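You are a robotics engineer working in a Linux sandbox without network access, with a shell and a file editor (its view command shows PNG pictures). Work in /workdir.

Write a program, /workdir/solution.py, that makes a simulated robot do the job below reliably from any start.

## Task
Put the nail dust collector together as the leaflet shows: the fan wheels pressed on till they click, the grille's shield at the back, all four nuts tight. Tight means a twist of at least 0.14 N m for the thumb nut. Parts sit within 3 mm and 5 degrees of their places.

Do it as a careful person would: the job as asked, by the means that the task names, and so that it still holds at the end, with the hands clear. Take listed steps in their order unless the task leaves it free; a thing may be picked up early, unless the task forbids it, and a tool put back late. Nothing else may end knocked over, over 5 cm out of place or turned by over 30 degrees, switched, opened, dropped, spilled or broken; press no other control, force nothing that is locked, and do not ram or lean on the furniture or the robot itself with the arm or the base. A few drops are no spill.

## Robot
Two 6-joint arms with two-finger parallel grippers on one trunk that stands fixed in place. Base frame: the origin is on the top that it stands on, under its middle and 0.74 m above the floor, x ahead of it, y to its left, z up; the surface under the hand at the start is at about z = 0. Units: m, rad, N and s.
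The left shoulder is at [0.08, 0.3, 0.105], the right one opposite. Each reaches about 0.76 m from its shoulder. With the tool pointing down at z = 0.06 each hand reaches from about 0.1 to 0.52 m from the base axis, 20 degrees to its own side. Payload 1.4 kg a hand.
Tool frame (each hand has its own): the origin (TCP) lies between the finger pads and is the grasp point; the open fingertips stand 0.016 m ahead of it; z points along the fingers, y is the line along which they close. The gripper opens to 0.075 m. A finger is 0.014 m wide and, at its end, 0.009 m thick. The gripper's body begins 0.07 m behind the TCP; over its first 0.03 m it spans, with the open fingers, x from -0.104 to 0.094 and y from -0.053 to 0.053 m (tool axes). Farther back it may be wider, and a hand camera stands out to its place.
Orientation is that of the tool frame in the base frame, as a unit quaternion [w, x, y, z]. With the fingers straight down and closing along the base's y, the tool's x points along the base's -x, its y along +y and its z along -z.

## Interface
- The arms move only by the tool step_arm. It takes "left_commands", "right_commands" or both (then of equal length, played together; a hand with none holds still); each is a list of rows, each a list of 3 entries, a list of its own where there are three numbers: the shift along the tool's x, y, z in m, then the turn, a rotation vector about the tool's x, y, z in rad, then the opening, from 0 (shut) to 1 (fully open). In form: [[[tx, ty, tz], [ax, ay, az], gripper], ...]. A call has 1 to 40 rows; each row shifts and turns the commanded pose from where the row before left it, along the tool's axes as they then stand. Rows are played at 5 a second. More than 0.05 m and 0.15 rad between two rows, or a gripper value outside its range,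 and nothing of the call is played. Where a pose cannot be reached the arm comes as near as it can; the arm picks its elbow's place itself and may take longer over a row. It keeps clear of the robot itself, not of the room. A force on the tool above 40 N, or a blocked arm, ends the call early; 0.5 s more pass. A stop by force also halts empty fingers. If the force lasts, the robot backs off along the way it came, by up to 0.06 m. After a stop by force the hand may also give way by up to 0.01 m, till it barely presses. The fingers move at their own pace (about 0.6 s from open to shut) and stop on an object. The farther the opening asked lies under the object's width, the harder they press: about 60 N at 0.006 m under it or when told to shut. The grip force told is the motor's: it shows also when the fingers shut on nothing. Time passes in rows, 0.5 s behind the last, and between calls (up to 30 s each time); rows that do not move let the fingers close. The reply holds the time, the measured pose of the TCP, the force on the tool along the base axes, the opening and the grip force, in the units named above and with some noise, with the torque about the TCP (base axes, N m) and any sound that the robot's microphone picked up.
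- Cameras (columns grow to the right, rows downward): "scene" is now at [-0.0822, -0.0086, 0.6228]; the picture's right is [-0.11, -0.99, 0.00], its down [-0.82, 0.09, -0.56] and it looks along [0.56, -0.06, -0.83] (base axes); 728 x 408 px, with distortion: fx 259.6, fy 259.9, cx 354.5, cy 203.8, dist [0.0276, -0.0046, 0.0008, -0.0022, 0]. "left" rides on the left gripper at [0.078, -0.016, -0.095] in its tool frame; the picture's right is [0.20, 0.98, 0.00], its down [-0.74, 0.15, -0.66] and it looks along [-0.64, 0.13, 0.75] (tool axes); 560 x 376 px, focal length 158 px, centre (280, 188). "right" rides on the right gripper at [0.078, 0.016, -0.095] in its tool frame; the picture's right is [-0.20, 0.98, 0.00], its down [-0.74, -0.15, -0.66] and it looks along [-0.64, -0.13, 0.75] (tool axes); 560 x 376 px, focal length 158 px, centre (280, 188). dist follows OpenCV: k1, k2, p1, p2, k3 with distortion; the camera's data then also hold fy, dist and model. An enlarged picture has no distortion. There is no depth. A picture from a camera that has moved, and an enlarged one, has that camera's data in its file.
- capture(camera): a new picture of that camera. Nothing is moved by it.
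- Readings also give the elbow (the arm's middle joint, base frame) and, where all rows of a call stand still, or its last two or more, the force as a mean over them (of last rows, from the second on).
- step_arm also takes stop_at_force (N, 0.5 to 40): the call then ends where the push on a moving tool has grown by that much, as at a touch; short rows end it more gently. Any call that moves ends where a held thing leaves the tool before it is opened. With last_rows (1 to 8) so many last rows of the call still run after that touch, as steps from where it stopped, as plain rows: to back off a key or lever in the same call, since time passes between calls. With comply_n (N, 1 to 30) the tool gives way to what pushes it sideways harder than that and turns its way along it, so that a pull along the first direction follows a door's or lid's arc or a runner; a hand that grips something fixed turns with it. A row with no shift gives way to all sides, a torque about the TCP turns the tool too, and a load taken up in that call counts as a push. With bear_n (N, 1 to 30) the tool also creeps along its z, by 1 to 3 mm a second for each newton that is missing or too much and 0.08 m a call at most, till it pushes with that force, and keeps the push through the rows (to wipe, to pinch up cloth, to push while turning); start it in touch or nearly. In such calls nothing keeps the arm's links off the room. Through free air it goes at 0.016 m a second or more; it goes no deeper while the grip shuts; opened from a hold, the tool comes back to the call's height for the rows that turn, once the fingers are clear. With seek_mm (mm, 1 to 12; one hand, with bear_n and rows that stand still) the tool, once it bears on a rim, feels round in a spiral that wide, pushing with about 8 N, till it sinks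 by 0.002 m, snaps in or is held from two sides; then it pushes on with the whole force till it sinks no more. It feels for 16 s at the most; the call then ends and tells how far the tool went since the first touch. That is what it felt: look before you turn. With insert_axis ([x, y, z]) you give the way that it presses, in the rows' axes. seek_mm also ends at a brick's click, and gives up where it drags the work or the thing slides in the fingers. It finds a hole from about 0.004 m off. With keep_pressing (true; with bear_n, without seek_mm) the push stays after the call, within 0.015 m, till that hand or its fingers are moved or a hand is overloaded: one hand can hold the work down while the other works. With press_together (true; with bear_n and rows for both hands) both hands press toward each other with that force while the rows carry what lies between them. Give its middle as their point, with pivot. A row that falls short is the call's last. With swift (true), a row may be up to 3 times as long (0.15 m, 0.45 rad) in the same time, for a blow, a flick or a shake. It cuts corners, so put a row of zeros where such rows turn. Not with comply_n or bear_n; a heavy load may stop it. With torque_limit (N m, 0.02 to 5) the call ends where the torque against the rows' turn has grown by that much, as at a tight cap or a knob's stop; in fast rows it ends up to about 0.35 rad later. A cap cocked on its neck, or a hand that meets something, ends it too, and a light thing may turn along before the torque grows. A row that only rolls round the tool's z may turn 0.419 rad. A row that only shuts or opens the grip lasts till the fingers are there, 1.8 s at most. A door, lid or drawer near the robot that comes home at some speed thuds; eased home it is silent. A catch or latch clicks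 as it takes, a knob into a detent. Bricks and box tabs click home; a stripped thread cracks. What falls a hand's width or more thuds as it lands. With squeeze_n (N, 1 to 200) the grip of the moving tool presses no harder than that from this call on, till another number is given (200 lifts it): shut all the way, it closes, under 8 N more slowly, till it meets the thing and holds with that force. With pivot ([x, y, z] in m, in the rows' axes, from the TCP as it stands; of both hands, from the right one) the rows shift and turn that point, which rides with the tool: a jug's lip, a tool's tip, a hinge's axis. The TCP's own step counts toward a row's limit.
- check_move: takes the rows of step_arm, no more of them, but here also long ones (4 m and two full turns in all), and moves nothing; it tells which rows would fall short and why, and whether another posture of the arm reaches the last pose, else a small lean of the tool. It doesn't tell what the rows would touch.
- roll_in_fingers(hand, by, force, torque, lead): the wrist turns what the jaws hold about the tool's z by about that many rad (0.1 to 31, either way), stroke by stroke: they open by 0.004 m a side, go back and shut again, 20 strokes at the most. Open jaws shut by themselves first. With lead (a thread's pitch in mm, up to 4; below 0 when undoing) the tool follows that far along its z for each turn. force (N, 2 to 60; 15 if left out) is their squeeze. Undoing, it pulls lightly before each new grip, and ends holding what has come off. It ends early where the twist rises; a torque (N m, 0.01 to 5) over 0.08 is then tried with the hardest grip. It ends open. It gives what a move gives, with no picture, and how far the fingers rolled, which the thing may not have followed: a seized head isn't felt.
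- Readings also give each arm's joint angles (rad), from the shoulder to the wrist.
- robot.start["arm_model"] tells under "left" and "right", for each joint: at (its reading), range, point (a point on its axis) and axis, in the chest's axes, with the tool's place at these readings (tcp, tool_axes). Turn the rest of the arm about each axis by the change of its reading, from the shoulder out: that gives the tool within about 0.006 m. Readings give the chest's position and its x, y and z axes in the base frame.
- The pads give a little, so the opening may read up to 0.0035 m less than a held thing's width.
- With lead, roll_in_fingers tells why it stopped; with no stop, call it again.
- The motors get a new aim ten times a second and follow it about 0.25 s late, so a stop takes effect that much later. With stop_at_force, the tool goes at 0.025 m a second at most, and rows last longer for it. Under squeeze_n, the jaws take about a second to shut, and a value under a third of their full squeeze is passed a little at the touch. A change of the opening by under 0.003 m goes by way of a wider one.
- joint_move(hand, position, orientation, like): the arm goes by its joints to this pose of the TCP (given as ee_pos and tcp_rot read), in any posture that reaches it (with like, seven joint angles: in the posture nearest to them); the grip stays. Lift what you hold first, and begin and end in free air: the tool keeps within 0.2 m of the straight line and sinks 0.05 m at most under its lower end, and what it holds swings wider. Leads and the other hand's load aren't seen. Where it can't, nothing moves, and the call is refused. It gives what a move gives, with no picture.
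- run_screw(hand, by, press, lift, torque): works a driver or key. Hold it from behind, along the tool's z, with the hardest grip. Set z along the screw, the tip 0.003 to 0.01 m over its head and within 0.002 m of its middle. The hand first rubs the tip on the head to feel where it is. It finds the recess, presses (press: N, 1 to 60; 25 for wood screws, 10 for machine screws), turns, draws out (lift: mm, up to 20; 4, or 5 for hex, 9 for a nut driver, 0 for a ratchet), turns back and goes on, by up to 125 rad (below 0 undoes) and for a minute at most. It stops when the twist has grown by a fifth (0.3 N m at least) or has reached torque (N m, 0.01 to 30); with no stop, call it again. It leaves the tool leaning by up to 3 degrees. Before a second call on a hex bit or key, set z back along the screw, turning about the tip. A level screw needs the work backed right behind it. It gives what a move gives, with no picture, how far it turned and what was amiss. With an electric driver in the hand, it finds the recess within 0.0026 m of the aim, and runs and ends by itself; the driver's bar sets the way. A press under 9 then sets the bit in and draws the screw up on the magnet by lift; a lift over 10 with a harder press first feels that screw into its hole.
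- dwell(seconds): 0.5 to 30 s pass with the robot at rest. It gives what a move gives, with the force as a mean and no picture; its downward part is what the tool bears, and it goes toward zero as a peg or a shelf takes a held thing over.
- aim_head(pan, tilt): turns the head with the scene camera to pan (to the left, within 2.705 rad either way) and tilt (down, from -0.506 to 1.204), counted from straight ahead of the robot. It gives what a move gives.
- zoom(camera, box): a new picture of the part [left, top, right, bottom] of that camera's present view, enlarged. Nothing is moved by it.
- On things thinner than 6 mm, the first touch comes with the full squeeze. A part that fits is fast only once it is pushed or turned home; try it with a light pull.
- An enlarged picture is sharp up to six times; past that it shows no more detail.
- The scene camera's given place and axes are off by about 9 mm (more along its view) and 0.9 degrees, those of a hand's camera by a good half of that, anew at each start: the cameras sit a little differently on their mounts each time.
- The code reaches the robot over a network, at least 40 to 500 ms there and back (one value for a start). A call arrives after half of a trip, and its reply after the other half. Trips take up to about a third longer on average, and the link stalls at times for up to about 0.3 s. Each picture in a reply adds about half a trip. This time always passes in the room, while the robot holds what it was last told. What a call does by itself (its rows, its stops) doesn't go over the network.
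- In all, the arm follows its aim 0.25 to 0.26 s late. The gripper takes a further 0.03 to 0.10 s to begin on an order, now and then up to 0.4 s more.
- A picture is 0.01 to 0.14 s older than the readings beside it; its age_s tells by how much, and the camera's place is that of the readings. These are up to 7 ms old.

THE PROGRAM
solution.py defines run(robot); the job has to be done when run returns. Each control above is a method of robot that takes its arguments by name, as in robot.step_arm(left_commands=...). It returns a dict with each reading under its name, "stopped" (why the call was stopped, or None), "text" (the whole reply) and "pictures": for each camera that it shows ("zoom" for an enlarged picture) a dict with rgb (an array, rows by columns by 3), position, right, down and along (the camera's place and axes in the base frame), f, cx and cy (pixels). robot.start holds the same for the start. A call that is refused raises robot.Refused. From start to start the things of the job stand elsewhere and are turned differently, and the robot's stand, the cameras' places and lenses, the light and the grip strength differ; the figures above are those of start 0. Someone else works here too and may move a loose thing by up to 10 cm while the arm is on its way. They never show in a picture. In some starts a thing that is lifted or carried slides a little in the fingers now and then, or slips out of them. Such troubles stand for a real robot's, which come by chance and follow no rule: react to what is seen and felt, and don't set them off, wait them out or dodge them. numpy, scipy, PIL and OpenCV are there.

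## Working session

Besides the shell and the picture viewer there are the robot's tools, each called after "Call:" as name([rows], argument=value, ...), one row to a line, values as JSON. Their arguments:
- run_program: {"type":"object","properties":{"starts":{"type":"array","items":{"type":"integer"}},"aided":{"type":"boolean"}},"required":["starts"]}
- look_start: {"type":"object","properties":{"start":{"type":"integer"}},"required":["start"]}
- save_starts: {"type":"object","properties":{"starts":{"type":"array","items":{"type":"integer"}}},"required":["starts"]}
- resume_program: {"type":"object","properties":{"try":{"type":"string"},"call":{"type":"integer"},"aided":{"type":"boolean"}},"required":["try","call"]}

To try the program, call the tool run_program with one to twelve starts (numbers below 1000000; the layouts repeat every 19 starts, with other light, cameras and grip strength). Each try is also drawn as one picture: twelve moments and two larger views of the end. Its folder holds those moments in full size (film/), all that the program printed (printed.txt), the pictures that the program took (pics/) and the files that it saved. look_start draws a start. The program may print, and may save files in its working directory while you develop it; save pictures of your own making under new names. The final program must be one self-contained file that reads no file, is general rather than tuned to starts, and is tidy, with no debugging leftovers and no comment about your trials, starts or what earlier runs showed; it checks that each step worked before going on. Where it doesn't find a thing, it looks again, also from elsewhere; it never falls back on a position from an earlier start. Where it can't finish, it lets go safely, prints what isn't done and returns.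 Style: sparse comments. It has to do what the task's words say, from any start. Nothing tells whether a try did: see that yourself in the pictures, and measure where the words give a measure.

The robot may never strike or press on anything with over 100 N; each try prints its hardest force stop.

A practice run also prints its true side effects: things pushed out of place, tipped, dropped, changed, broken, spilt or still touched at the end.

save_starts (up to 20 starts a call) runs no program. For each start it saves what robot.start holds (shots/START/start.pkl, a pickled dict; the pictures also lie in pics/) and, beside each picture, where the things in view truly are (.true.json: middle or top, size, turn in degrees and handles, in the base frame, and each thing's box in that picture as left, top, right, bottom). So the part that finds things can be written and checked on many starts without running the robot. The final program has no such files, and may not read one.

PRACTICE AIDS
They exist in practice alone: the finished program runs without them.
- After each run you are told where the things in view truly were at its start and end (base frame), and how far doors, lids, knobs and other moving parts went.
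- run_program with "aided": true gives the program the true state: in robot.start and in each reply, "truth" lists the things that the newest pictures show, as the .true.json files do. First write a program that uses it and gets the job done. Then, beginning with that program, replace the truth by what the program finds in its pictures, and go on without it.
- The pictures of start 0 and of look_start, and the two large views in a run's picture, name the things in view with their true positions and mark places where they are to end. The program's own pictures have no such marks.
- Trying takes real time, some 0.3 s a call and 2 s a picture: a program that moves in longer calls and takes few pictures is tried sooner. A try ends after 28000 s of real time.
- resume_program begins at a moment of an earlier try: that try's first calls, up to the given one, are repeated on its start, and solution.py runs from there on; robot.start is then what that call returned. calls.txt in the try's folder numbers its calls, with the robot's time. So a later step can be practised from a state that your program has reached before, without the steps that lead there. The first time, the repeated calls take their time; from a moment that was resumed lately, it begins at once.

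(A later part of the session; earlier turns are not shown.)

```bash
cd /workdir; cat src/s9_job.py
```

```text
# ---------------------------------------------------------------- the job

PARK = np.array([0, -.35, .85, .3, 1.57, 0])
ORDER = [(kind, i) for kind in ('motor', 'wheel', 'guard', 'filter', 'grille', 'nut', 'rest')
         for i in range(len(SEATS[kind][0]))]


class Eyes:
    """What the robot knows of the table, and the moves that it makes to find out."""

    def __init__(self, robot):
        self.robot, self.arm = robot, Arm(robot)
        self.calibration = Calibration(self.arm)
        self.case = Thing('case', np.eye(4))
        self.things, self.seated = [], {}
        self.fixed, self.table, self.eye = robot_relief(self.arm), None, None
        self.held, self.grip, self.ready = None, None, False

    def others(self, *skip):
        return [t for t in self.things if t is not self.held and t not in skip]

    def loose(self, kind=None):
        return [t for t in self.others(self.case) if t.seat is None and kind in (None, t.kind)]

    def missing(self, kind):
        return len(SEATS[kind][0]) - sum(t.kind == kind for t in self.things)

    def set_case(self, T):
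        self.case.T = levelled(T)
        for thing in self.seated.values():
            thing.T = self.case.T @ thing.seat

    def hand(self):
        points = hand_points(max(self.arm.gap, self.arm.opening))
        return points if self.held is None else np.vstack([points, move(inv(self.grip), self.held.shape.sole)])

    def travel(self, goal, pace=.03):
        """Goes to a posture, or as near above it as is safe for a fast move."""
        arm = self.arm
        path = plan_travel(arm.target, goal, self.hand(), self.others(), self.fixed)
        if path is None:
            raise Trouble('no way leads there')
        # The first joint has some play, so it always arrives from the same side.
        path[-2:, 0] = path[-1, 0] + RUN_UP[0]
        stopped = arm.follow(list(path), pace) or arm.play([arm.aim - [RUN_UP[0] * k, 0, 0, 0, 0, 0] for k in (.5, 1)])
        if stopped:
            raise Trouble(f'the arm was stopped: {stopped}')

    def occluders(self, view, thing, case=None):
        camera, case = inv(view.T), self.case.T if case is None else case
        near = [(t.shape, case if t is self.case else t.T if t.seat is None else case @ t.seat)
                for t in self.others(thing) if apart(t.T, view.T) < .35 or apart(t.T, thing.T) < .2]
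        if self.held is not None and thing is not self.held:
            near.append((self.held.shape, self.arm.tool @ inv(self.grip)))
        return [(shape, camera @ T) for shape, T in near]

    def measure(self, thing, view, T=None, across=.008, depth=.0035, lean=.009, turn=.04, rounds=2):
        """A thing's pose in a hand camera picture, and how well it matches."""
        T = thing.T if T is None else T
        seen = inv(view.T) @ T
        spread = [across, across, depth, lean, lean, .001 if thing.shape.round else turn]
        span = np.clip(2 * across * view.f / max(seen[2, 3], .05), 5, 70)
        seen, quality, _ = locate(view, thing.shape, seen, spread, span, self.occluders(view, thing), rounds=rounds)
        note('measure', thing.kind, round(quality, 2), untwist(inv(T) @ view.T @ seen) / MMDEG, pic=(view, thing.shape, seen))
        return view.T @ seen, quality

    def hide(self, view, things):
        for thing in things:
            for points in hulls(thing.shape, thing.T):
                X = move(inv(view.T), points)
                if X[:, 2].min() > .01:
                    view.cover(X)

    def survey(self, anchored=False):
        """Finds all loose parts with the scene camera; anchored, it trusts the case to be where it is known."""
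        robot = self.robot
        if self.eye is None:
            self.arm.follow([PARK])
            robot.aim_head(pan=-.45, tilt=.95)
        else:
            self.travel(PARK)
        whole = robot.capture(camera='scene')['pictures']['scene']
        size = np.tile(whole['rgb'].shape[1::-1], 2)
        boxes = [np.array([x - .34, y - .19, x + .34, y + .19]) * whole['f'] + [whole['cx'], whole['cy']] * 2
                 for y in (-.36, 0, .36) for x in (-.32, .32)]
        view = mosaic([robot.zoom(camera='scene', box=np.clip(b, 0, size).tolist())['pictures']['zoom'] for b in boxes])
        first = self.eye is None
        view.T = view.T if first else self.eye
        cover_robot(view, self.arm.q)
        self.things = [self.case, *self.seated.values()]
        T, quality = (None, 0) if first else self.measure(self.case, view, depth=.005, lean=.01)
        if quality < GOOD:
            anchored = False
            found = find(view, 'case', TABLE_MIDDLE, .5, slack=6 if first else 1)
            if not found:
                raise Trouble('the case is not in sight')
            T = found[0][1]
        if first or anchored:
            view.T = self.eye = (self.case.T if anchored else levelled(T)) @ inv(T) @ view.T
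        if not anchored:
            self.set_case(T)
        if first:
            board = View(whole)
            board.T = view.T
            self.leaflet_seen = inv(view.T) @ find_leaflet(board, self.case.T[:2, 3])
        self.leaflet = Thing('leaflet', levelled(view.T @ self.leaflet_seen))
        self.fixed = np.maximum(Relief([self.leaflet], None, .006).map, robot_relief(self.arm))
        self.hide(view, [self.leaflet, *self.things])
        for kind in ('grille', 'rest', 'guard', 'filter', 'wheel', 'motor', 'nut'):
            if self.missing(kind) > 0:
                found = find(view, kind, TABLE_MIDDLE, .5, count=self.missing(kind))
                self.things += [Thing(kind, levelled(T)) for _, T in found]
                self.hide(view, self.loose(kind))
                note('survey', kind, [(round(m, 2), *(T[:2, 3] / MM).round().tolist()) for m, T in found])
        if first or anchored and not self.seated:
            self.table = find_table(view, self.things)

    def calibrate(self, count):
        """Looks at the case from several sides to learn the arm's errors and the case's place."""
        arm, calibration, case = self.arm, self.calibration, self.case
        calibration.new_stand(case.T)
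        relief, hand, random = Relief(self.others(), self.fixed, .03), hand_points(OPEN), np.random.default_rng(0)
        target, facing, postures = move(case.T, [0, .01, .04]), rot([0, 0, bearing_of(case.T)]), []
        for side, lean, roll, u, v, far in random.uniform([-.7, -1.1, -1.7, -.35, -.55, .18], [.7, 0, 1.7, .35, -.35, .27], (4000, 6)):
            R = facing @ rot([side, lean, 0]) @ DOWN @ rot([0, 0, roll])
            ray = CAMERA[:3, :3] @ unit([u, v, 1])
            q = ik(pose(target - R @ (ray * far + CAMERA[:3, 3]), R), -.06) if R[2] @ ray < -.65 else None
            if q is not None and len(postures) < 60 and relief.clearance(arm_points(q, hand)[0]) > .04:
                postures.append(q)
        failures = 0
        while count:
            q = postures.pop(int(np.argmax([calibration.gain(q) - .15 * np.abs(q - arm.q).sum() for q in postures])))
            self.travel(q + RUN_UP)
            arm.follow([q], .01)
            view = arm.look()
            found = calibration.add(view, self.occluders(view, case))
            note('calibrate', calibration.x[:6] / DEG, calibration.x[6:9] / MM, STAND / MM)
            count, failures = count - found, failures + (not found)
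            if failures > 3 or not postures:
                raise Trouble('the case is not where it was')
        self.set_case(calibration.stands[-1])

    def look_at(self, target, distance, attempt=0):
        found = lookouts(target, Relief(self.others(), self.fixed, .015), distance, attempt)
        if not found:
            raise Trouble('no posture gives a view')
        self.travel(min(found, key=lambda o: o[0] + .1 * np.abs(o[1] - self.arm.q).sum())[1])

    def confirm(self, thing):
        """Measures a loose part from here; where someone has moved it, it is looked for round about."""
        T, quality = self.measure(thing, self.arm.look(thing.corners(), .02))
        if quality < GOOD:
            view = self.arm.look()
            self.hide(view, self.others(thing))
            found = find(view, thing.kind, thing.T[:2, 3], .13)
            note('refind', thing.kind, [(round(m, 2), *(T[:2, 3] / MM).round().tolist()) for m, T in found], pic=(view, thing.shape, inv(view.T) @ (found[0][1] if found else thing.T)))
            if not found:
                if thing is not self.case:
                    self.things.remove(thing)
                raise Trouble(f'the {thing.kind} is not where it was')
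            T = found[0][1]
        if thing is self.case:
            self.set_case(T)
        thing.T = levelled(T)
        return T

    def search(self, kind):
        """Looks with the hand camera where the scene camera cannot, and then everywhere else."""
        behind = self.case.T[:2, 3] + unit(self.case.T[:2, 3] - self.eye[:2, 3]) * .15
        places = [polar(.12, -.3), behind] + [polar(r, b) for r, b in ((.2, 1.6), (.36, 1.2), (.3, .5), (.3, -.4), (.5, 0), (.6, -.35))]
        for place in places:
            try:
                self.look_at(np.r_[place, .01], .26)
            except Trouble:
                continue
            view = self.arm.look()
            self.hide(view, [self.leaflet, *self.others()])
            cover_robot(view, self.arm.q)
            found = find(view, kind, place, .17, count=self.missing(kind))
            note('search', kind, place, [(round(m, 2), *(T[:2, 3] / MM).round().tolist()) for m, T in found], pic=(view, SHAPES[kind], inv(view.T) @ (found[0][1] if found else flat(*place))))
            self.things += [Thing(kind, levelled(T)) for _, T in found]
            if found:
                return
        raise Trouble(f'no {kind} is in sight')


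class Hands(Eyes):
    """Picking up, putting down and dragging."""

    def room(self, thing, gap, margins=(.004, .008, .012)):
        return Room(self.others(thing), self.fixed, min(width_of(thing.kind) + gap, OPEN), margins)

    def holds(self, thing, place=None):
        """The holds that suit both the part where it lies and the place, the best first."""
        holds = ranked_holds(thing.kind, thing.T, self.room(thing, .022))
        if near_robot(thing.T):
            allowed = (o for o in holds if self.arm.allows(ik(thing.T @ o[1]), width_of(thing.kind) + .022))
            holds = list(islice(allowed, 4))
        if place is None:
            return holds
        room = self.seat_room(thing)
        holds = [(cost, G) for cost, G in holds if -.3 < G[2, 0] < .15]
        costs = [(cost + best_turn(thing.kind, place, G, room)[0], G) for cost, G in holds[:24]]
        return sorted([o for o in costs if o[0] < np.inf], key=lambda o: o[0])

    def pick(self, thing, G):
        """Returns False if the part was not where the hold was planned for."""
        arm, kind = self.arm, thing.kind
        planned = thing.T
        q = ik(planned @ G)
        arm.opening = min(width_of(kind) + .022, OPEN)
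        self.travel(above(q, .045))
        T = self.confirm(thing)
        if thing.shape.round:
            T = on_level(T, (arm.tool @ arm.mount)[:3, 3], levelled(planned, T[2, 3] / 2 - MM if kind == 'nut' else T[2, 3]))
        T = levelled(T, np.clip(T[2, 3], -.007, .007))
        q = ik(T @ G, .02)
        if q is None or apart(T, planned) > .008 or abs(wrap(yaw_of(T) - yaw_of(planned))) > .12:
            return False
        # The fingertips find their place above the part, and then the shoulder alone lowers them.
        depth = (HOLDS[kind][2] - HOLDS[kind][1][1] + 7) * MM
        lift = dip(q, depth)
        arm.follow([q - lift + RUN_UP], .015)
        miss = arm.settle(q - lift, tolerance=1.2 * MM)
        if miss > .005:
            return False
        arm.play(np.linspace(arm.aim, arm.aim + lift, 2 + int(depth / .005))[1:])
        note('at grasp', kind, round(miss / MM, 1), untwist(inv(fk(q)) @ arm.tool) / MMDEG, arm.lag / DEG)
        arm.grip(0)
        offset = untwist(inv(T @ G) @ arm.tool) * [1, 0, 1, 0, 1, 0]
        note('grip', round(arm.gap / MM, 1), arm.reply['right_grip_force'], offset / MMDEG)
        self.held, self.grip = thing, G @ twist(offset)
        if not -.005 < arm.gap - width_of(kind) < .004:
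            self.release()
            raise Trouble(f'the fingers missed the {kind}')
        return True

    def check_held(self):
        if self.arm.gap < width_of(self.held.kind) - .005 or self.arm.gap < .0008:
            thing, self.held = self.held, None
            if thing is not self.case:
                self.things.remove(thing)
            raise Trouble(f'the {thing.kind} slipped out')

    def release(self, extra=.016, height=.035):
        thing, arm = self.held, self.arm
        thing.T = levelled(arm.tool @ inv(self.grip)) if thing.seat is None else self.case.T @ thing.seat
        arm.play([(arm.aim + arm.reading) / 2, arm.reading - arm.lag])
        arm.grip(min(width_of(thing.kind) + extra, OPEN))
        self.held = None
        arm.shift(UP * height)

    def put(self, T):
        arm = self.arm
        q = ik(T @ self.grip, .03)
        arm.shift(UP * .03)
        self.check_held()
        self.travel(above(q, .025))
        self.check_held()
        arm.follow([above(q, .012), q, above(q, -.006)], .008)
        note('put', untwist(inv(T) @ arm.tool @ inv(self.grip)) / MMDEG)
        self.release()

    def stow(self, thing, keep_off=()):
        """Takes a part to a clear place within easy reach."""
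        for _ in range(4):
            self.bring_near(thing)
            places = free_places(thing, self.others(thing), self.fixed, self.table, keep_off)
            room = self.room(thing, .018)
            options = []
            for cost, G in self.holds(thing)[:6]:
                for extra, place in places[:150:3]:
                    turns = turns_of(thing.kind, 45) if thing.shape.round else [np.eye(4)]
                    options += [(cost + extra + room.cost(place @ turn @ G), G, place @ turn) for turn in turns]
                    if min(o[0] for o in options) < cost + extra + .5:
                        break
            cost, G, place = min(options, key=lambda o: o[0], default=(np.inf, None, None))
            if cost == np.inf:
                raise Trouble(f'there is no room for the {thing.kind}')
            note('stow', thing.kind, round(cost, 1), thing.T[:2, 3] / MM, place[:2, 3] / MM)
            if self.pick(thing, G):
                return self.put(place)
        raise Trouble(f'the {thing.kind} does not stay in place')

    def bring_near(self, thing):
        """Drags a part that cannot be gripped well where it lies, after clearing its way if need be."""
        for _ in range(7):
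            holds = self.holds(thing)
            now = holds[0][0] if holds else np.inf
            if now < 4.5 or holds and thing.shape.round:
                return
            cost, step = plan_drag(thing, self.others(thing), self.fixed, self.table)
            options = [(cost, None, step)]
            if cost > 5:
                for other in self.loose():
                    if other is not thing and reach_of(other.T) < reach_of(thing.T) and apart(other.T, thing.T) < .4:
                        cost, step = plan_drag(thing, self.others(thing, other), self.fixed, self.table)
                        holds = self.holds(other)
                        options.append((cost + 2 + (min(holds[0][0], 4) if holds else 4) / 2, other, step))
            cost, other, step = min(options, key=lambda o: o[0])
            note('bring', thing.kind, round(now, 1), [(round(c, 1), o and o.kind) for c, o, _ in options], step)
            if now < cost + 1:
                return
            if step is None:
                break
            if other is None:
                self.drag(thing, step)
            else:
                lane = np.vstack([footprint(thing.shape, T, .02) for T in (thing.T, pose(step) @ thing.T)])
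                self.stow(other, [cv2.convexHull(lane)[:, 0]])
        raise Trouble(f'the {thing.kind} is out of reach')

    def drag(self, thing, step):
        arm, planned = self.arm, thing.T
        room = Room(self.others(thing), self.fixed, 0)
        T = plan_press(thing, step, room)
        if T is None:
            raise Trouble(f'the {thing.kind} is out of reach')
        arm.opening = 0
        self.travel(above(ik(T), .035))
        seen = self.confirm(thing)
        q = ik(levelled(seen, seen[2, 3]) @ inv(planned) @ T, .03)
        if q is None or apart(seen, planned) > .012:
            return
        arm.follow([above(q, .012), q], .008)
        arm.play([arm.aim + lead(q, -7 * UP) * k for k in (.3, .6, 1, 1)])
        start = arm.tool[:3, 3]
        note('pressed', (start - fk(q)[:3, 3]) / MM)
        path, count = [], int(np.linalg.norm(step) / .01) + 1
        for _ in range(count):
            q = shifted(q, step / count)
            path.append(q + lead(q, 3 * unit(step) - 7 * UP))
        arm.follow(path, .008)
        moved = (arm.tool[:3, 3] - start) * [1, 1, 0]
        note('dragged', step / MM, moved / MM)
        arm.play([(arm.aim + arm.reading) / 2, arm.reading])
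        arm.shift(UP * .05, .015)
        thing.T = pose(moved) @ thing.T
        self.confirm(thing)

    def move_case(self):
        """Sets the case where the hand can come straight down on every stud."""
        arm, case = self.arm, self.case
        for _ in range(12):
            if max(reach_of(case.T @ pose([x * MM, y * MM, 0])) for x, y in STUDS) < .38:
                return
            holds = self.holds(case)
            for _, place, clash in case_places(case, self.loose(), self.fixed, self.table):
                room = Room(self.others(case, *clash), self.fixed, .03)
                options = [(cost + room.cost(place @ G), G) for cost, G in holds]
                cost, G = min(options, key=lambda o: o[0], default=(np.inf, None))
                if cost < np.inf:
                    break
            else:
                raise Trouble('there is no room for the case')
            note('case place', round(reach_of(place), 2), round(bearing_of(place) / DEG), round(yaw_of(place) / DEG), [t.kind for t in clash], round(cost, 1))
            if clash:
                for thing in sorted(clash, key=lambda t: -t.shape.half[0]):
                    self.stow(thing, [footprint(case.shape, place, .035)])
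                self.survey()
            elif self.pick(case, G):
                self.carry_case(place)
                self.calibrate(3)
                self.survey(anchored=True)
        raise Trouble('the case could not be brought near')

    def carry_case(self, place):
        arm, weight = self.arm, 9 * UP
        start, goal = arm.q, ik(place @ self.grip, .03)
        path = plan_travel(above(start, .02), above(goal, .02), self.hand(), self.others(), self.fixed, .022)
        if path is None:
            self.release()
            raise Trouble('no way leads there')
        arm.play([arm.aim + lead(start, weight) * k for k in (.3, .6, 1)])
        arm.follow([q + lead(q, weight) for q in (start, *path)], .012)
        note('carried', untwist(inv(place) @ arm.tool @ inv(self.grip)) / MMDEG, arm.gap / MM)
        self.check_held()
        arm.follow([q + lead(q, weight * k) for q, k in ((above(goal, .02), 1), (above(goal, -.003), 1), (goal, 0))], .006)
        self.release()
        self.set_case(self.case.T)
```

```bash
cd /workdir; cat src/t1_fit.py; cat dev/hook.py dev/mk.py
```

```text
THREAD, PITCH, TIGHT = 5 * MM, .8 * MM, .2
TRIALS = [(0, 0), (0, 0), (1.5, 0), (0, 1.5), (-1.5, 0), (0, -1.5), (2, 2), (-2, -2), (2, -2), (-2, 2)]


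class Job(Hands):
    def fetch(self, kind, seat):
        for _ in range(7):
            if not self.loose(kind):
                self.survey()
            if not self.loose(kind):
                self.search(kind)
            thing = min(self.loose(kind), key=lambda t: abs(reach_of(t.T) - .25))
            self.bring_near(thing)
            holds = self.holds(thing, self.case.T @ seat)
            note('fetch', kind, thing.T[:2, 3] / MM, [round(c, 1) for c, _ in holds[:3]])
            if not holds:
                self.stow(thing)
                continue
            G = holds[0][1]
            if kind in ('grille', 'rest'):
                self.preview(best_turn(kind, self.case.T @ seat, G, self.seat_room(thing))[1] @ G)
            if self.pick(thing, G):
                return thing
        raise Trouble(f'the {kind} could not be picked up')

    def sight_held(self, loosely):
        """Measures how the part sits in the fingers."""
        arm, thing = self.arm, self.held
        self.check_held()
        small = thing.kind == 'nut'
        view = arm.look(thing.corners(arm.tool @ inv(self.grip)), .015 if small else .008)
        camera = inv(arm.mount)
        for slack in (1, 5) if loosely else (.4, 1, 5):
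            spread = np.array([1.5 * MM, .6 * MM, 1.5 * MM, .7 * DEG, 2 * DEG, .5 * DEG]) * [slack, 1, slack, 1, slack, 1]
            spread = np.sqrt(adjoint(self.grip) ** 2 @ spread ** 2)
            if thing.shape.round:
                spread[5] = .001
            seen, quality, _ = locate(view, thing.shape, camera @ inv(self.grip), spread, 2 * slack * MM * view.f / .125,
                                      self.occluders(view, thing))
            note('held', slack, round(quality, 2), untwist(inv(self.grip) @ inv(seen) @ camera) / MMDEG, pic=(view, thing.shape, seen))
            if quality > (.35 if small else GOOD):
                self.grip = inv(on_level(seen, np.zeros(3), camera @ inv(self.grip)) if small else seen) @ camera
                return view
        self.put_back()

    def put_back(self):
        kind = self.held.kind
        self.put(self.held.T)
        raise Trouble(f'the {kind} sits badly in the fingers')

    def sight_case(self, across=.003):
        view = self.arm.look(self.case.corners(), .005)
        lid, held = self.seated.get(('grille', 0)), self.held and self.held.kind
        for across in (across, .012):
            T, quality = self.measure(lid or self.case, view, across=across, turn=across * 4)
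            T = T @ inv(lid.seat) if lid else T
            if quality > GOOD and held != 'grille':
                self.set_case(T)
                return self.seen @ levelled(inv(self.seen) @ T) if held == 'rest' else T
            if quality > GOOD and apart(T, self.seen) < .009:
                return self.seen
        raise Trouble('the case is not where it was')

    def preview(self, tool):
        """A large part will hide its seat, so the empty hand measures it from the same posture beforehand."""
        q = above(ik(tool), .02)
        self.travel(q)
        self.arm.settle(q, tolerance=2 * MM)
        self.sight_case()
        self.seen = self.sight_case(.0015)
        lid = self.seated.get(('grille', 0))
        if lid:
            # The grille has some play on its studs.
            T, quality = self.measure(self.case, self.arm.look(self.case.corners(), .005), self.seen, .0015, .002, turn=.008)
            if quality > GOOD and apart(T, self.seen) < .003:
                lid.seat, self.seen = levelled(inv(T) @ self.seen @ lid.seat, lid.seat[2, 3]), T
                self.set_case(T)

    def height(self, place):
        return move(inv(place), (self.arm.tool @ inv(self.grip))[:3, 3])[2]

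    def posture(self, place, height):
        q = ik(place @ pose(height * UP) @ self.grip, .03)
        if q is None:
            self.put_back()
        return q

    def hover(self, place, rim):
        """Hangs the held part just over a place; returns the shoulder's turn that lowers it to the rim."""
        arm = self.arm
        q = self.posture(place, rim)
        lift = dip(q, .005)
        heights = np.arange(self.height(place) - rim, .015, -.01)
        if len(heights):
            arm.follow([above(q, h) - arm.lag + RUN_UP / 2 for h in heights], .012)
        miss = arm.settle(q - lift, move(inv(self.grip), self.held.shape.sole[::7]), .5 * MM, 6)
        note('settled', round(miss / MM, 2))
        return lift

    def align(self, seat, rim, bias):
        """Hovers and measures until the part hangs true; returns the seat's place and the turn down to the rim."""
        sole = self.held.shape.sole
        place = self.sight_case() @ seat
        for attempt in range(5):
            lift = self.hover(place @ bias, rim)
            self.sight_held(False)
            place = self.sight_case(.0015) @ seat
            off = move(inv(place @ bias) @ fk(self.arm.q + lift) @ inv(self.grip), sole) - sole
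            if self.held.shape.round:
                off = off.mean(0, keepdims=True)
            note('hover', untwist(inv(place) @ fk(self.arm.q + lift) @ inv(self.grip)) / MMDEG)
            if np.abs(off[:, :2]).max() < (.6 + .2 * attempt) * MM:
                break
        return place, lift

    def lower(self, place, lift, bottom):
        """Lowers the held part as far as it goes; returns its height over the place at the first halt and at the end."""
        arm = self.arm
        wanted = self.height(place) - .012
        arm.play([arm.aim + lift * k for k in (.4, .8, 1.2, 1.6, 2, 2.4)])
        note('dipped', untwist(inv(place) @ arm.tool @ inv(self.grip)) / MMDEG, arm.reply['right_wrist_force'], arm.heard)
        touch = self.height(place)
        if touch > max(wanted + .004, bottom + .002):
            self.stir()
            note('stirred', untwist(inv(place) @ arm.tool @ inv(self.grip)) / MMDEG, arm.reply['right_wrist_force'])
        while self.height(place) - wanted < .004 and wanted > bottom - .002:
            wanted = max(wanted - .005, bottom - .003)
            arm.follow([self.posture(place, wanted) - arm.lag], .003)
            note('lowered', untwist(inv(place) @ arm.tool @ inv(self.grip)) / MMDEG, arm.reply['right_wrist_force'], arm.heard)
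        return touch, self.height(place)

    def stir(self):
        """Presses lightly and circles, so that a part which has caught an edge slides in."""
        arm = self.arm
        start, q = arm.aim, arm.q
        circle = [lead(q, [3 * np.cos(a), 3 * np.sin(a), -3]) * min(a / 2, 1) for a in np.arange(1, 19) * np.pi / 4]
        arm.play([start + step for step in circle] + [start] * 2)

    def slot_in(self, seat, rim, slack):
        for x, y in TRIALS:
            bias = flat(x * MM, y * MM)
            place, lift = self.align(seat, rim, bias)
            touch, height = self.lower(place @ bias, lift, slack)
            if height < (rim + slack) / 2:
                return True
            self.arm.follow([self.arm.q, above(self.arm.q, .01)], .008)

    def slip_on(self, seat, rim, slack):
        """A nut slips some way onto its stud before the thread begins."""
        arm, place = self.arm, self.sight_case() @ seat
        view = self.sight_held(False)
        stud, contrast = find_stud(view, place)
        note('stud', round(contrast, 2), (inv(place) @ stud)[:2, 3] / MM, pic=(view, Shape((0, 0, 4.6, 11)), inv(view.T) @ stud))
        place = stud if contrast > .12 else place
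        for x, y in TRIALS:
            bias = flat(x * MM, y * MM)
            touch, height = self.lower(place @ bias, self.hover(place @ bias, rim), slack)
            nut = arm.tool @ inv(self.grip)
            if height < max(slack + 2 * MM, touch - 4 * MM) and apart(nut, place) < .004:
                return True
            # It rests on the stud's tip, which tells its depth in the picture.
            nut = on_level(nut, (arm.tool @ arm.mount)[:3, 3], raised(nut, np.clip(rim - touch, -.004, .004)))
            self.grip = inv(nut) @ arm.tool
            arm.follow([arm.q, above(arm.q, .01)], .008)
            self.check_held()

    def insert(self, seat, index):
        arm, thing, kind = self.arm, self.held, self.held.kind
        rim, slack = np.array(SEATS[kind][1:]) * MM
        arm.shift(UP * .03)
        self.sight_held(True)
        cost, place = best_turn(kind, self.case.T @ seat, self.grip, self.seat_room(thing), 3)
        note('turn', round(cost, 1))
        if cost == np.inf:
            self.put_back()
        seat = inv(self.case.T) @ place
        clear = max(.088 - seat[2, 3], rim + (.022 if kind == 'nut' else .015))
        self.travel(above(self.posture(place, 0), clear))
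        arm.settle(above(self.posture(place, 0), clear), tolerance=2 * MM)
        self.check_held()
        arm.heard = ''
        if not (self.slip_on if kind == 'nut' else self.slot_in)(seat, rim, slack):
            self.put_back()
        thing.seat = seat
        self.seated[kind, index] = thing
        self.release(.014 if kind == 'nut' else .006, clear)
        thing.fast = 'snap' in arm.heard if kind == 'wheel' else kind != 'nut'
        if kind == 'nut':
            return
        case = self.sight_case()
        T, quality = self.measure(thing, arm.look(thing.corners(), .008), case @ seat, .002, .003, .03, .02)
        note('seated', kind, round(quality, 2), untwist(inv(case @ seat) @ T) / MMDEG)

    def click(self, wheel):
        """Presses on the hub with the shut fingertips."""
        arm = self.arm
        G = pose((wheel.shape.top + TIP) * UP, DOWN)
        q = ik(best_turn('wheel', wheel.T, G, self.room(wheel, -width_of('wheel')), 5)[1] @ G)
        arm.opening, arm.heard = 0, ''
        self.travel(above(q, .035))
        lift = dip(q, .007)
        arm.follow([q - lift + RUN_UP], .015)
        arm.settle(q - lift, [[0, 0, TIP]], MM)
        hover = arm.aim
        arm.play([hover + lift * k for k in (.4, .8, 1.2)])
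        for force in (4, 10, 16, 22):
            stopped = arm.play([hover + lift * 1.2 + lead(q, -force * UP)] * 2)
            note('click', force, arm.heard)
            if stopped or 'snap' in arm.heard:
                break
        arm.follow([q - lift, above(q, .045)], .01)
        if 'snap' not in arm.heard:
            raise Trouble('the wheel did not click')

    def seat_room(self, thing):
        return Room([], self.fixed, OPEN) if thing.kind == 'rest' else self.room(thing, .006, np.arange(4) * .002 + .004 * (thing.kind != 'motor'))

    def free_turns(self, nut):
        """The longest run of holds that take the upright hand clockwise round a nut."""
        room, runs = self.room(nut, .018), [[]]
        for angle in np.arange(0, -4 * np.pi, -.125):
            G = hold('nut', angle, 0) @ pose(-.002 * UP)
            q = ik(nut.T @ G)
            if q is None or abs(q[5]) > 1.8 or room.cost(nut.T @ G) == np.inf:
                runs.append([])
            else:
                runs[-1].append(G)
        return max(runs, key=len)

    def stroke(self, path, **options):
        """Turns the gripped nut, with each joint's aim leading by its friction."""
        aims = path - [self.arm.error(q) for q in path] + FRICTION * np.tanh(np.gradient(path, axis=0) / .002)
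        return 'torque' in (self.arm.play(aims[1:], **options) or '')

    def wring(self):
        """The last, slow turn with the hardest grip; a second stop confirms the first."""
        arm = self.arm
        for _ in range(2):
            T = arm.tool
            centre = pose(move(T, [0, 0, .01]))
            path = [ik(centre @ flat(0, 0, -angle) @ inv(centre) @ T, .1) for angle in np.arange(1, 40) * .018]
            stopped = arm.play([q - arm.error(q) for q in path if q is not None], torque_limit=TIGHT)
            note('wring', stopped and stopped[:20], untwist(inv(T) @ arm.tool) / MMDEG)
            if 'torque' not in (stopped or ''):
                return False
        return True

    def tighten(self, nut):
        """Runs a nut down its stud stroke by stroke, and wrings it tight."""
        arm, holds = self.arm, self.free_turns(nut)
        if len(holds) < 8:
            raise Trouble('there is no room to turn the nut')
        arm.opening, snug, misses = .038, False, 0
        place = raised(nut.T, THREAD)
        self.travel(above(ik(place @ holds[0]), .03))
        arm.settle(above(ik(place @ holds[0]), .02), tolerance=2 * MM)
        for count in range(int(75 / (.125 * len(holds))) + 8):
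            left = max(THREAD - PITCH * nut.turned / 2 / np.pi, 0)
            place[2, 3] = nut.T[2, 3] + left
            view = arm.look(nut.corners(place), .015)
            T, quality = self.measure(nut, view, place, .004, .001, .004, rounds=1)
            before, place = place, on_level(T, view.T[:3, 3], place) if quality > .35 else place
            path = np.array([ik(place @ G, .1) for G in holds])
            if not count or apart(before, place) > .0015:
                arm.settle(path[0], tolerance=1.5 * MM)
            arm.play([arm.reading])
            arm.grip(0, 200 if snug else 25)
            if abs(arm.gap - width_of('nut')) > .004:
                misses += 1
            elif not snug:
                options = dict(torque_limit=.1) if left < MM else {}
                snug = self.stroke(path + [lead(q, -2 * UP * (nut.turned < 6)) for q in path], **options)
            elif self.wring():
                note('tight', round(nut.turned, 1))
                arm.grip(.038)
                arm.shift(UP * .04)
                return
            else:
                snug = False
            reached = int(np.argmin(np.abs(path[:, 5] - arm.q[5])))
            nut.turned += .125 * reached
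            note('stroke', round(nut.turned, 1), snug, round(arm.gap / MM, 1), (place - before)[:2, 3] / MM, untwist(inv(place @ holds[reached]) @ arm.tool) / MMDEG)
            arm.grip(.038)
            if misses > 2:
                self.seated = {step: t for step, t in self.seated.items() if t is not nut}
                raise Trouble('the nut is not on its stud')
            back = path[reached::-2] + RUN_UP * np.linspace(0, .5, reached // 2 + 1)[:, None]
            arm.play([q - arm.error(q) for q in back], swift=True)
            arm.settle(path[0], tolerance=2 * MM)
        raise Trouble('the nut does not get tight')

    def step(self, kind, index):
        if (kind, index) not in self.seated:
            seat = pose(np.array(SEATS[kind][0][index]) * MM)
            self.fetch(kind, seat)
            self.insert(seat, index)
        thing = self.seated[kind, index]
        if not thing.fast:
            (self.click if kind == 'wheel' else self.tighten)(thing)
            thing.fast = True

    def prepare(self):
        self.survey()
        self.calibrate(3 if self.calibration.sights else 5)
        self.survey(anchored=True)
        self.move_case()
        self.ready = True

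    def let_go(self):
        """Sets down what the hand holds and lifts it clear."""
        arm = self.arm
        if self.held is not None and arm.gap > max(width_of(self.held.kind) - .005, .0008):
            try:
                self.put(self.held.T)
            except Trouble:
                arm.shift(-UP * .25, stop_at_force=8)
                self.release()
        self.held = None
        arm.grip(min(arm.gap + .006, OPEN))
        arm.shift(UP * .04)
        arm.resync()

    def todo(self):
        return [step for step in ORDER if step not in self.seated or not self.seated[step].fast]

    def work(self):
        troubles = 0
        while self.todo() and troubles < 5:
            try:
                if troubles:
                    self.let_go()
                if not self.ready:
                    self.prepare()
                else:
                    if troubles:
                        self.survey()
                    self.step(*self.todo()[0])
                troubles = 0
                checkpoint(self)
            except Exception as trouble:
                print(f'Trying again: {trouble}')
                note('TROUBLE', _tb.format_exc() if not isinstance(trouble, Trouble) else trouble)
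                troubles += 1
        try:
            self.let_go()
            self.travel(PARK)
        except Trouble as trouble:
            print(f'The arm is not parked: {trouble}')
        print('Not done: ' + ', '.join(f'{kind} {index + 1}' for kind, index in self.todo()) if self.todo() else 'Done.')


def run(robot):
    Job(robot).work()


import pickle as _pickle, time as _time, base64 as _b64, zlib as _zlib, traceback as _tb
np.set_printoptions(precision=1, suppress=True, linewidth=200)
MMDEG = np.repeat([MM, DEG], 3)
class Logged:
    def __init__(s, robot, n=0):
        s._r = robot; s.start = robot.start; s.Refused = robot.Refused; s.n = n; s.clock = 0; s.log = []
    def __getattr__(s, name):
        f = getattr(s._r, name)
        def g(**k):
            s.n += 1
            r = f(**k); s.clock = r.get('clock', s.clock)
            s.log.append((s.n, name, k, {a: b for a, b in r.items() if a != 'pictures'}))
            if r.get('stopped'): note('STOPPED', name, r['stopped'])
            for line in r['text'].split('\n'):
                if 'thud' in line or 'crack' in line: note('HEARD', line)
            return r
        return g
_L = None
_file = open('log.txt', 'w')
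_count = [0]
def note(*a, pic=None):
    tag = ''
    if pic:
        view, shape, T = pic; im = view.rgb.copy(); _count[0] += 1
        im[(view.mask > 0) & (cv2.erode(view.mask, np.ones((3, 3))) == 0)] = (0, 255, 255)
        try:
            for p in view.visible(shape, T, (), 5)[1]: cv2.circle(im, tuple(np.rint(p * 16).astype(int)), 9, (255, 0, 0), -1, cv2.LINE_AA, 4)
        except Exception: pass
        tag = f'#{_count[0]}'; cv2.imwrite(f'o{_count[0]:03d}.jpg', im[..., ::-1], [cv2.IMWRITE_JPEG_QUALITY, 90])
        if DEV.get('views', 1): _views.append((_count[0], _L.n, view.T, view.f, view.centre, T, _job and _job.arm.gap, _job and _job.arm.mount))
    print(f'{_L.n} {_L.clock:.0f}s', *a, tag, file=_file, flush=True)
_views = []
_job = None
def checkpoint(job):
    robot = job.robot; job.robot = job.arm.robot = None; reply = job.arm.reply; job.arm.reply = {k: v for k, v in reply.items() if k != 'pictures'}
    def plain(o, seen):
        if isinstance(o, (Eyes, Arm, Calibration, Thing)):
            if id(o) in seen: return ('@ref', seen[id(o)])
            seen[id(o)] = len(seen); k = seen[id(o)]
            return ('@obj', type(o).__name__, k, {a: plain(b, seen) for a, b in o.__dict__.items() if a != 'shape'})
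        if isinstance(o, list): return [plain(x, seen) for x in o]
        if isinstance(o, dict): return {a: plain(b, seen) for a, b in o.items()}
        return o
    whole = {k: (v if k != 'rgb' else v * 0) for k, v in robot.start['pictures']['right'].items()}
    open(f'state{_L.n}.z', 'wb').write(_zlib.compress(_pickle.dumps((_L.n, plain(job, {}), whole)), 9))
    job.robot = job.arm.robot = robot
    note('CHECKPOINT', len(job.seated))
    if 13 - len(job.todo()) >= DEV.get('until', 99): raise KeyboardInterrupt
def _restore(o, seen):
    if isinstance(o, tuple) and o and isinstance(o[0], str) and o[0] == '@ref': return seen[o[1]]
    if isinstance(o, tuple) and o and isinstance(o[0], str) and o[0] == '@obj':
        x = seen[o[2]] = object.__new__(globals()[o[1]])
        for a, b in o[3].items(): setattr(x, a, _restore(b, seen))
        if o[1] == 'Thing': x.shape = SHAPES[x.kind]
        return x
    if isinstance(o, list): return [_restore(x, seen) for x in o]
    if isinstance(o, dict): return {a: _restore(b, seen) for a, b in o.items()}
    return o
def run(robot):
    global _L, _job
    t = _time.time(); _L = Logged(robot)
    if DEV.get('state'):
        _L.n, state, whole = _pickle.loads(_zlib.decompress(_b64.b64decode(DEV['state'])))
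        _L.start = dict(robot.start, pictures={'right': whole})
        _job = _restore(state, {}); _job.robot = _job.arm.robot = _L; _job.calibration.apply()
        _job.arm.heard = ''
        if not hasattr(_job, 'ready'):
            _job.ready = True
            for x in _job.things: x.fast = x.seat is not None; x.turned = 0.
    else:
        _job = Job(_L)
    try: (experiment if 'experiment' in globals() else Job.work)(_job)
    except KeyboardInterrupt: pass
    except Exception:
        note(_tb.format_exc()); print(_tb.format_exc()[-300:])
    finally:
        _pickle.dump((_L.log, _views), open('log.pkl', 'wb')); note('real', round(_time.time() - t), 'cpu', round(_time.process_time()))
import sys,glob,base64
DEV={};extra=''
for a in sys.argv[1:]:
    k,v=a.split('=')
    if k=='state': DEV[k]=base64.b64encode(open(v,'rb').read()).decode()
    elif k=='exp': extra=open(v).read()
    else: DEV[k]=eval(v)
s=''.join(open(f).read() for f in sorted(glob.glob('/workdir/src/[st][1-9]*.py')))
open('/workdir/solution.py','w').write(s+f'\n\nDEV = {DEV!r}\n'+open('/workdir/dev/hook.py').read()+extra)
```

```bash
cd /workdir; for s in 0 1 3 4 5 6 7 8 9 10 13 16; do echo "== $s"; grep -E "TROUBLE|HEARD|real" runs/038_start$s/log.txt | cut -c1-150; done; cat dev/st.py dev/t20.py dev/f.sh dev/tr.py dev/o.py
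```

```text
== 0
428 577s TROUBLE Traceback (most recent call last):
1267 2143s real 3823 cpu 348 
== 1
520 856s TROUBLE the motor does not stay in place 
722 1163s TROUBLE the motor sits badly in the fingers 
1083 1719s TROUBLE the motor sits badly in the fingers 
2125 3553s real 5948 cpu 519 
== 3
592 1224s TROUBLE the motor sits badly in the fingers 
791 1663s TROUBLE the motor sits badly in the fingers 
984 2024s TROUBLE the motor sits badly in the fingers 
1132 2297s TROUBLE the motor sits badly in the fingers 
2260 4602s real 6819 cpu 606 
== 4
129 250s TROUBLE the motor is not where it was 
1177 2191s real 3729 cpu 312 
== 5
357 733s TROUBLE the motor sits badly in the fingers 
1497 3056s real 5117 cpu 442 
== 6
814 1615s TROUBLE the motor sits badly in the fingers 
1242 2388s HEARD heard: thud 
1306 2505s TROUBLE the guard could not be picked up 
2018 4122s TROUBLE the arm was stopped: stopped in row 7 (right hand): the held thing left the tool; the commanded pose is now the measured one 
2067 4220s real 6459 cpu 426 
== 7
430 811s TROUBLE the motor sits badly in the fingers 
1135 1961s TROUBLE the fingers missed the nut 
1722 3219s real 5526 cpu 441 
== 8
1117 2176s real 3650 cpu 279 
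== 9
140 292s TROUBLE the motor sits badly in the fingers 
450 868s TROUBLE the case is not where it was 
1813 3391s real 5787 cpu 556 
== 10
522 942s TROUBLE the guard is out of reach 
534 954s TROUBLE the guard is out of reach 
546 974s TROUBLE the guard is out of reach 
558 994s TROUBLE the guard is out of reach 
570 1014s TROUBLE the guard is out of reach 
575 1038s real 1583 cpu 205 
== 13
482 956s TROUBLE the wheel did not click 
507 1006s TROUBLE the wheel did not click 
529 1052s TROUBLE the wheel did not click 
551 1097s TROUBLE the wheel did not click 
575 1146s TROUBLE the wheel did not click 
580 1158s real 1735 cpu 226 
== 16
211 403s TROUBLE the motor sits badly in the fingers 
240 460s TROUBLE the motor sits badly in the fingers 
524 892s TROUBLE the wheel did not click 
547 940s TROUBLE the wheel did not click 
570 989s TROUBLE the wheel did not click 
592 1035s TROUBLE the wheel did not click 
615 1083s TROUBLE the wheel did not click 
620 1094s real 1763 cpu 256 
from lib import *
import zlib
for _f in sorted(glob.glob('/workdir/src/t[1-9]*.py')): exec(compile(open(_f).read(),_f,'exec'))
_h=open('/workdir/dev/hook.py').read();exec(_h[_h.index('def _restore'):_h.index('def run')])
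MMDEG=np.repeat([MM,DEG],3)
def note(*a,**k): pass
def state(fn):
    n,s,w=pickle.loads(zlib.decompress(open(fn,'rb').read()));j=_restore(s,{});j.calibration.apply();return j
def replay(run,k):
    log,views=pickle.load(open(run+'/log.pkl','rb'));_,n,T,f,c,seen,gap,mount=[v for v in views if v[0]==k][0]
    calls=[l[0] for l in log if l[1] in('zoom','capture')];fns=sorted(glob.glob(run+'/pics/*.png'),key=lambda x:int(x.split('/')[-1].split('_')[0]))[-len(calls):]
    fn=fns[max(i for i,c in enumerate(calls) if c<=n)]
    v=View(load(fn));v.T=T
    for side in (-1, 1):
        v.cover(move(inv(mount), np.array([(x, side * (gap / MM / 2 + y), z) for z, xs, ys in ((18, (-9, 9), (0, 5)), (-20, (-45, 14), (0, 10)), (-66, (-70, 17), (0, 27))) for x in xs for y in ys]) * MM))
    return v,seen,[l for l in log if l[0]<=n and 'right_ee_pos' in l[3]][-1][3]

def truth(run,k,name):
    log,views=pickle.load(open(run+'/log.pkl','rb'));n=[v for v in views if v[0]==k][0][1]
    r=[l for l in log if l[0]<=n and l[1] in('zoom','capture')][-1][3]
    return [t for t in r['truth'] if t['name'].endswith(name)]
def overlay(v,shape,T,others=(),gamma=1):
    im=np.clip((v.rgb/np.percentile(v.rgb,99.5))**gamma*255,0,255).astype(np.uint8)
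    if T is not None:
        for p in v.visible(shape,T,others,5)[1]: cv2.circle(im,tuple(np.rint(p*16).astype(int)),9,(255,0,0),-1,cv2.LINE_AA,4)
    return im
def sheet(ims,cols=3,fn='view/a.png'):
    ims=list(ims)+[0*ims[0]]*(-len(ims)%cols)
    cv2.imwrite('/workdir/'+fn,np.vstack([np.hstack(ims[i:i+cols]) for i in range(0,len(ims),cols)])[...,::-1])
import os,sys; os.chdir('/workdir'); sys.path.insert(0,'dev')
from st import *
def attempts(run,kind):
    log,views=pickle.load(open(run+'/log.pkl','rb'));V={v[0]:v for v in views};cur=None;out=[];new=False
    for l in open(run+'/log.txt'):
        w=l.split()
        if len(w)<3 or not w[0].isdigit(): continue
        nums=lambda:[float(x) for x in re.findall(r'-?\d+\.?\d*',l[l.index('['):])]
        if w[2]=='fetch': cur=w[3]
        if cur!=kind: continue
        if w[2]=='turn': out.append(dict(cost=w[3],n=w[0],dips=[],tools=[]))
        if not out: continue
        if w[2]=='measure' and w[3]=='case': k=int(w[-1][1:])
        if w[2]=='hover': v=V[k];tool=inv(v[5])@inv(v[7]);h=nums();out[-1]['gap']=v[6]
        if w[2]=='dipped': x=nums();out[-1]['dips'].append(x[2]);out[-1]['tools'].append((tool,h,x))
        if w[2] in('lowered','stirred'): out[-1]['dips'][-1]=nums()[2]
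    return out
if __name__=='__main__':
  for r in sorted(glob.glob('runs/038*')):
    for a in attempts(r,sys.argv[1]):
        if not a['tools']: continue
        T=a['tools'][0][0]
        print(r[14:],a['n'],a['cost'],'at',(T[:2,3]/MM).round(),'back dir',round(np.arctan2(-T[1,0],-T[0,0])/DEG),'tilt',round(np.arcsin(T[2,0])/DEG),round(np.arcsin(T[2,1])/DEG),'tcp-over-foot',round(T[2,3]/MM-a['tools'][0][1][2]-5-SEATS[sys.argv[1]][0][0][2],1),np.round(a['dips']).astype(int))
f () 
{ 
    awk -v a=$2 -v b=$3 '$1>=a && $1<=b' /workdir/runs/$1/log.txt | grep -v -e ' survey ' -e ' calibrate ' -e ' sight ' | sed 's/np.float64//g; s/  */ /g; s/\[ /[/g' | cut -c1-${4:-120}
}
f "$@"
import pickle,sys,numpy as np
L,V=pickle.load(open(f'/workdir/runs/{sys.argv[1]}/log.pkl','rb'))
lo,hi=int(sys.argv[2]),int(sys.argv[3]); names=sys.argv[4:]
for n,name,k,r in L:
    if lo<=n<=hi and 'truth' in r and name in('zoom','capture') :
        print(n,name,'; '.join(f"{t['name'][-6:]} {np.round(np.array(t['centre'])*1000).astype(int).tolist()} z{t['foot_top_z']} yaw{t['yaw']} tilt{t['tilt']}" for t in r['truth'] if any(x in t['name'] for x in names)))
import sys,glob
sys.path.insert(0,'/workdir/dev')
from vt import sheet
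r=sorted(glob.glob(f'/workdir/runs/{sys.argv[1]}*'))[-1];n=[int(x) for x in sys.argv[2:]]
sheet([f'{r}/o{i:03d}.jpg' for i in n],'/workdir/view/a.png',min(3,len(n)) if len(n)!=4 else 2)
```

```bash
cd /workdir; python3 dev/t20.py motor; python3 dev/t20.py wheel
```

```text
0 148 1.2 at [-42.  28.] back dir -15 tilt 0 -2 tcp-over-foot 28.5 [15 15 16 16 15 16 15  8]
0 279 1.2 at [44. 28.] back dir 171 tilt -8 1 tcp-over-foot 26.0 [8]
1 134 1.2 at [-45.  29.] back dir -12 tilt 0 -2 tcp-over-foot 25.2 [13 12 18 12 12 13  7]
1 550 1.2 at [44. 29.] back dir -165 tilt -1 1 tcp-over-foot 26.4 [17 17 17 18 12 18 17 11 18 18]
1 752 1.7 at [44. 29.] back dir -165 tilt -1 1 tcp-over-foot 24.3 [20 20 20 19 20 14 19 14 20 20]
1 1113 1.7 at [44. 28.] back dir -165 tilt 0 2 tcp-over-foot 24.9 [19 19 14 19  4]
10 154 1.2 at [-45.  29.] back dir 0 tilt 0 -1 tcp-over-foot 23.1 [3]
10 184 1.7 at [44. 28.] back dir -165 tilt 0 1 tcp-over-foot 24.3 [19 18 19 19 13 13 18  3]
13 108 1.7 at [-43.  29.] back dir -15 tilt 0 -1 tcp-over-foot 24.7 [18 11 17 18 11 17 12 18 18  5]
13 407 0.7 at [36. 30.] back dir -2 tilt -17 -2 tcp-over-foot 24.8 [3]
16 127 1.3 at [-43.  28.] back dir 9 tilt 0 -1 tcp-over-foot 25.8 [11 11 11 11  8]
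16 262 1.7 at [44. 29.] back dir -171 tilt -1 1 tcp-over-foot 23.5 [13 13 13 13  4]
3 135 1.7 at [-45.  26.] back dir -15 tilt 0 -2 tcp-over-foot 24.1 [19 18 18 19 19 19 19 20 19 19]
3 614 1.2 at [-45.  29.] back dir -15 tilt -1 -1 tcp-over-foot 26.2 [16 17 17 10 17 17 16 17 16 10]
3 813 1.2 at [-45.  28.] back dir -6 tilt 0 -1 tcp-over-foot 23.6 [4]
3 849 1.2 at [44. 30.] back dir -165 tilt 0 1 tcp-over-foot 27.1 [17 17 11 17 17 10 17 18 11 18]
3 1006 1.2 at [43. 28.] back dir -165 tilt -1 1 tcp-over-foot 27.9 [16 16 17 16 16  9 16 16 10 17]
3 1154 1.2 at [44. 30.] back dir -168 tilt 0 1 tcp-over-foot 25.3 [12  4]
4 159 1.2 at [-44.  29.] back dir -12 tilt 1 -1 tcp-over-foot 25.4 [11 12 17 11  0]
4 321 1.7 at [43. 28.] back dir 177 tilt -1 0 tcp-over-foot 24.6 [12 13 12 12 13  3]
5 161 1.7 at [-42.  28.] back dir -18 tilt 0 -1 tcp-over-foot 27.1 [16 16 17 16 16 16 16 16 15 16]
5 387 1.7 at [-45.  27.] back dir -15 tilt -1 -1 tcp-over-foot 23.8 [19  4]
5 494 1.7 at [44. 29.] back dir -171 tilt 2 0 tcp-over-foot 23.1 [15 15 14 16 15  5]
6 120 1.7 at [-44.  29.] back dir -15 tilt 0 -1 tcp-over-foot 24.9 [19 19 13 19 16 15 10 15  8]
6 394 1.7 at [44. 28.] back dir -165 tilt 0 1 tcp-over-foot 24.8 [19 20 19 18 19 19 20 19 19 19]
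6 836 1.7 at [44. 27.] back dir -165 tilt 0 2 tcp-over-foot 23.8 [20 20 20 20 20 14 20  4]
7 126 1.7 at [-45.  27.] back dir -15 tilt 0 -2 tcp-over-foot 24.6 [19 18 18 19 12 19 19 14 19 13]
7 460 1.7 at [-44.  27.] back dir -12 tilt 2 -3 tcp-over-foot 24.5 [14 19 19 14 13 19 19  5]
7 748 1.7 at [43. 31.] back dir 174 tilt -2 1 tcp-over-foot 27.5 [10 10 10 10  9  9 10  4]
8 134 1.0 at [-45.  29.] back dir 4 tilt -8 -1 tcp-over-foot 25.2 [-1]
8 166 0.7 at [44. 28.] back dir -171 tilt -9 1 tcp-over-foot 26.0 [7]
9 161 1.7 at [-43.  30.] back dir -15 tilt -1 -2 tcp-over-foot 22.6 [16 16 16 16 16 16 18]
9 479 1.7 at [-43.  29.] back dir -12 tilt 0 -1 tcp-over-foot 23.5 [15 15 20 15 16 15 14  4]
9 680 1.7 at [43. 29.] back dir -165 tilt 0 1 tcp-over-foot 24.6 [21 21 15 20 20 20 14 20  4]
0 459 0.2 at [-43.  29.] back dir -18 tilt 0 -2 tcp-over-foot 22.9 [1]
0 491 0.2 at [44. 29.] back dir -159 tilt -2 1 tcp-over-foot 24.7 [3]
1 1312 0.2 at [-43.  29.] back dir -18 tilt 0 -1 tcp-over-foot 22.3 [3]
1 1358 0.2 at [44. 30.] back dir -162 tilt -1 1 tcp-over-foot 23.2 [1]
10 419 0.2 at [-45.  30.] back dir -15 tilt 0 -1 tcp-over-foot 21.5 [3]
10 458 0.2 at [44. 29.] back dir -162 tilt -1 0 tcp-over-foot 21.9 [2]
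13 444 0.2 at [-44.  29.] back dir -18 tilt 0 0 tcp-over-foot 22.9 [7]
16 370 0.2 at [-41.  27.] back dir -18 tilt 14 -2 tcp-over-foot 23.3 [15 15 15 14 14 15 14 15 14  8]
3 1199 0.2 at [-46.  29.] back dir -15 tilt 0 -2 tcp-over-foot 22.5 [2]
3 1248 0.2 at [45. 29.] back dir -162 tilt -1 1 tcp-over-foot 22.2 [2]
4 420 0.2 at [-44.  28.] back dir -18 tilt 0 -1 tcp-over-foot 22.9 [1]
4 455 0.2 at [44. 28.] back dir -162 tilt -2 0 tcp-over-foot 25.9 [3]
5 624 0.2 at [-42.  29.] back dir -18 tilt -1 -1 tcp-over-foot 24.0 [0]
5 679 0.2 at [43. 29.] back dir -162 tilt 0 1 tcp-over-foot 22.4 [2]
6 1126 0.2 at [-45.  30.] back dir -18 tilt 0 -1 tcp-over-foot 22.6 [1]
6 1175 0.2 at [44. 28.] back dir -162 tilt 0 1 tcp-over-foot 22.4 [0]
7 890 0.2 at [-45.  28.] back dir -15 tilt 0 -1 tcp-over-foot 22.0 [2]
7 929 0.2 at [43. 30.] back dir -160 tilt -1 0 tcp-over-foot 22.3 [5]
8 202 0.2 at [-46.  30.] back dir -18 tilt -1 0 tcp-over-foot 22.3 [3]
8 247 0.2 at [44. 28.] back dir -165 tilt -1 1 tcp-over-foot 22.2 [3]
9 1015 0.2 at [-44.  28.] back dir -21 tilt -1 -2 tcp-over-foot 27.6 [8 0]
9 1102 0.2 at [42. 29.] back dir -165 tilt -1 1 tcp-over-foot 22.3 [2]
```

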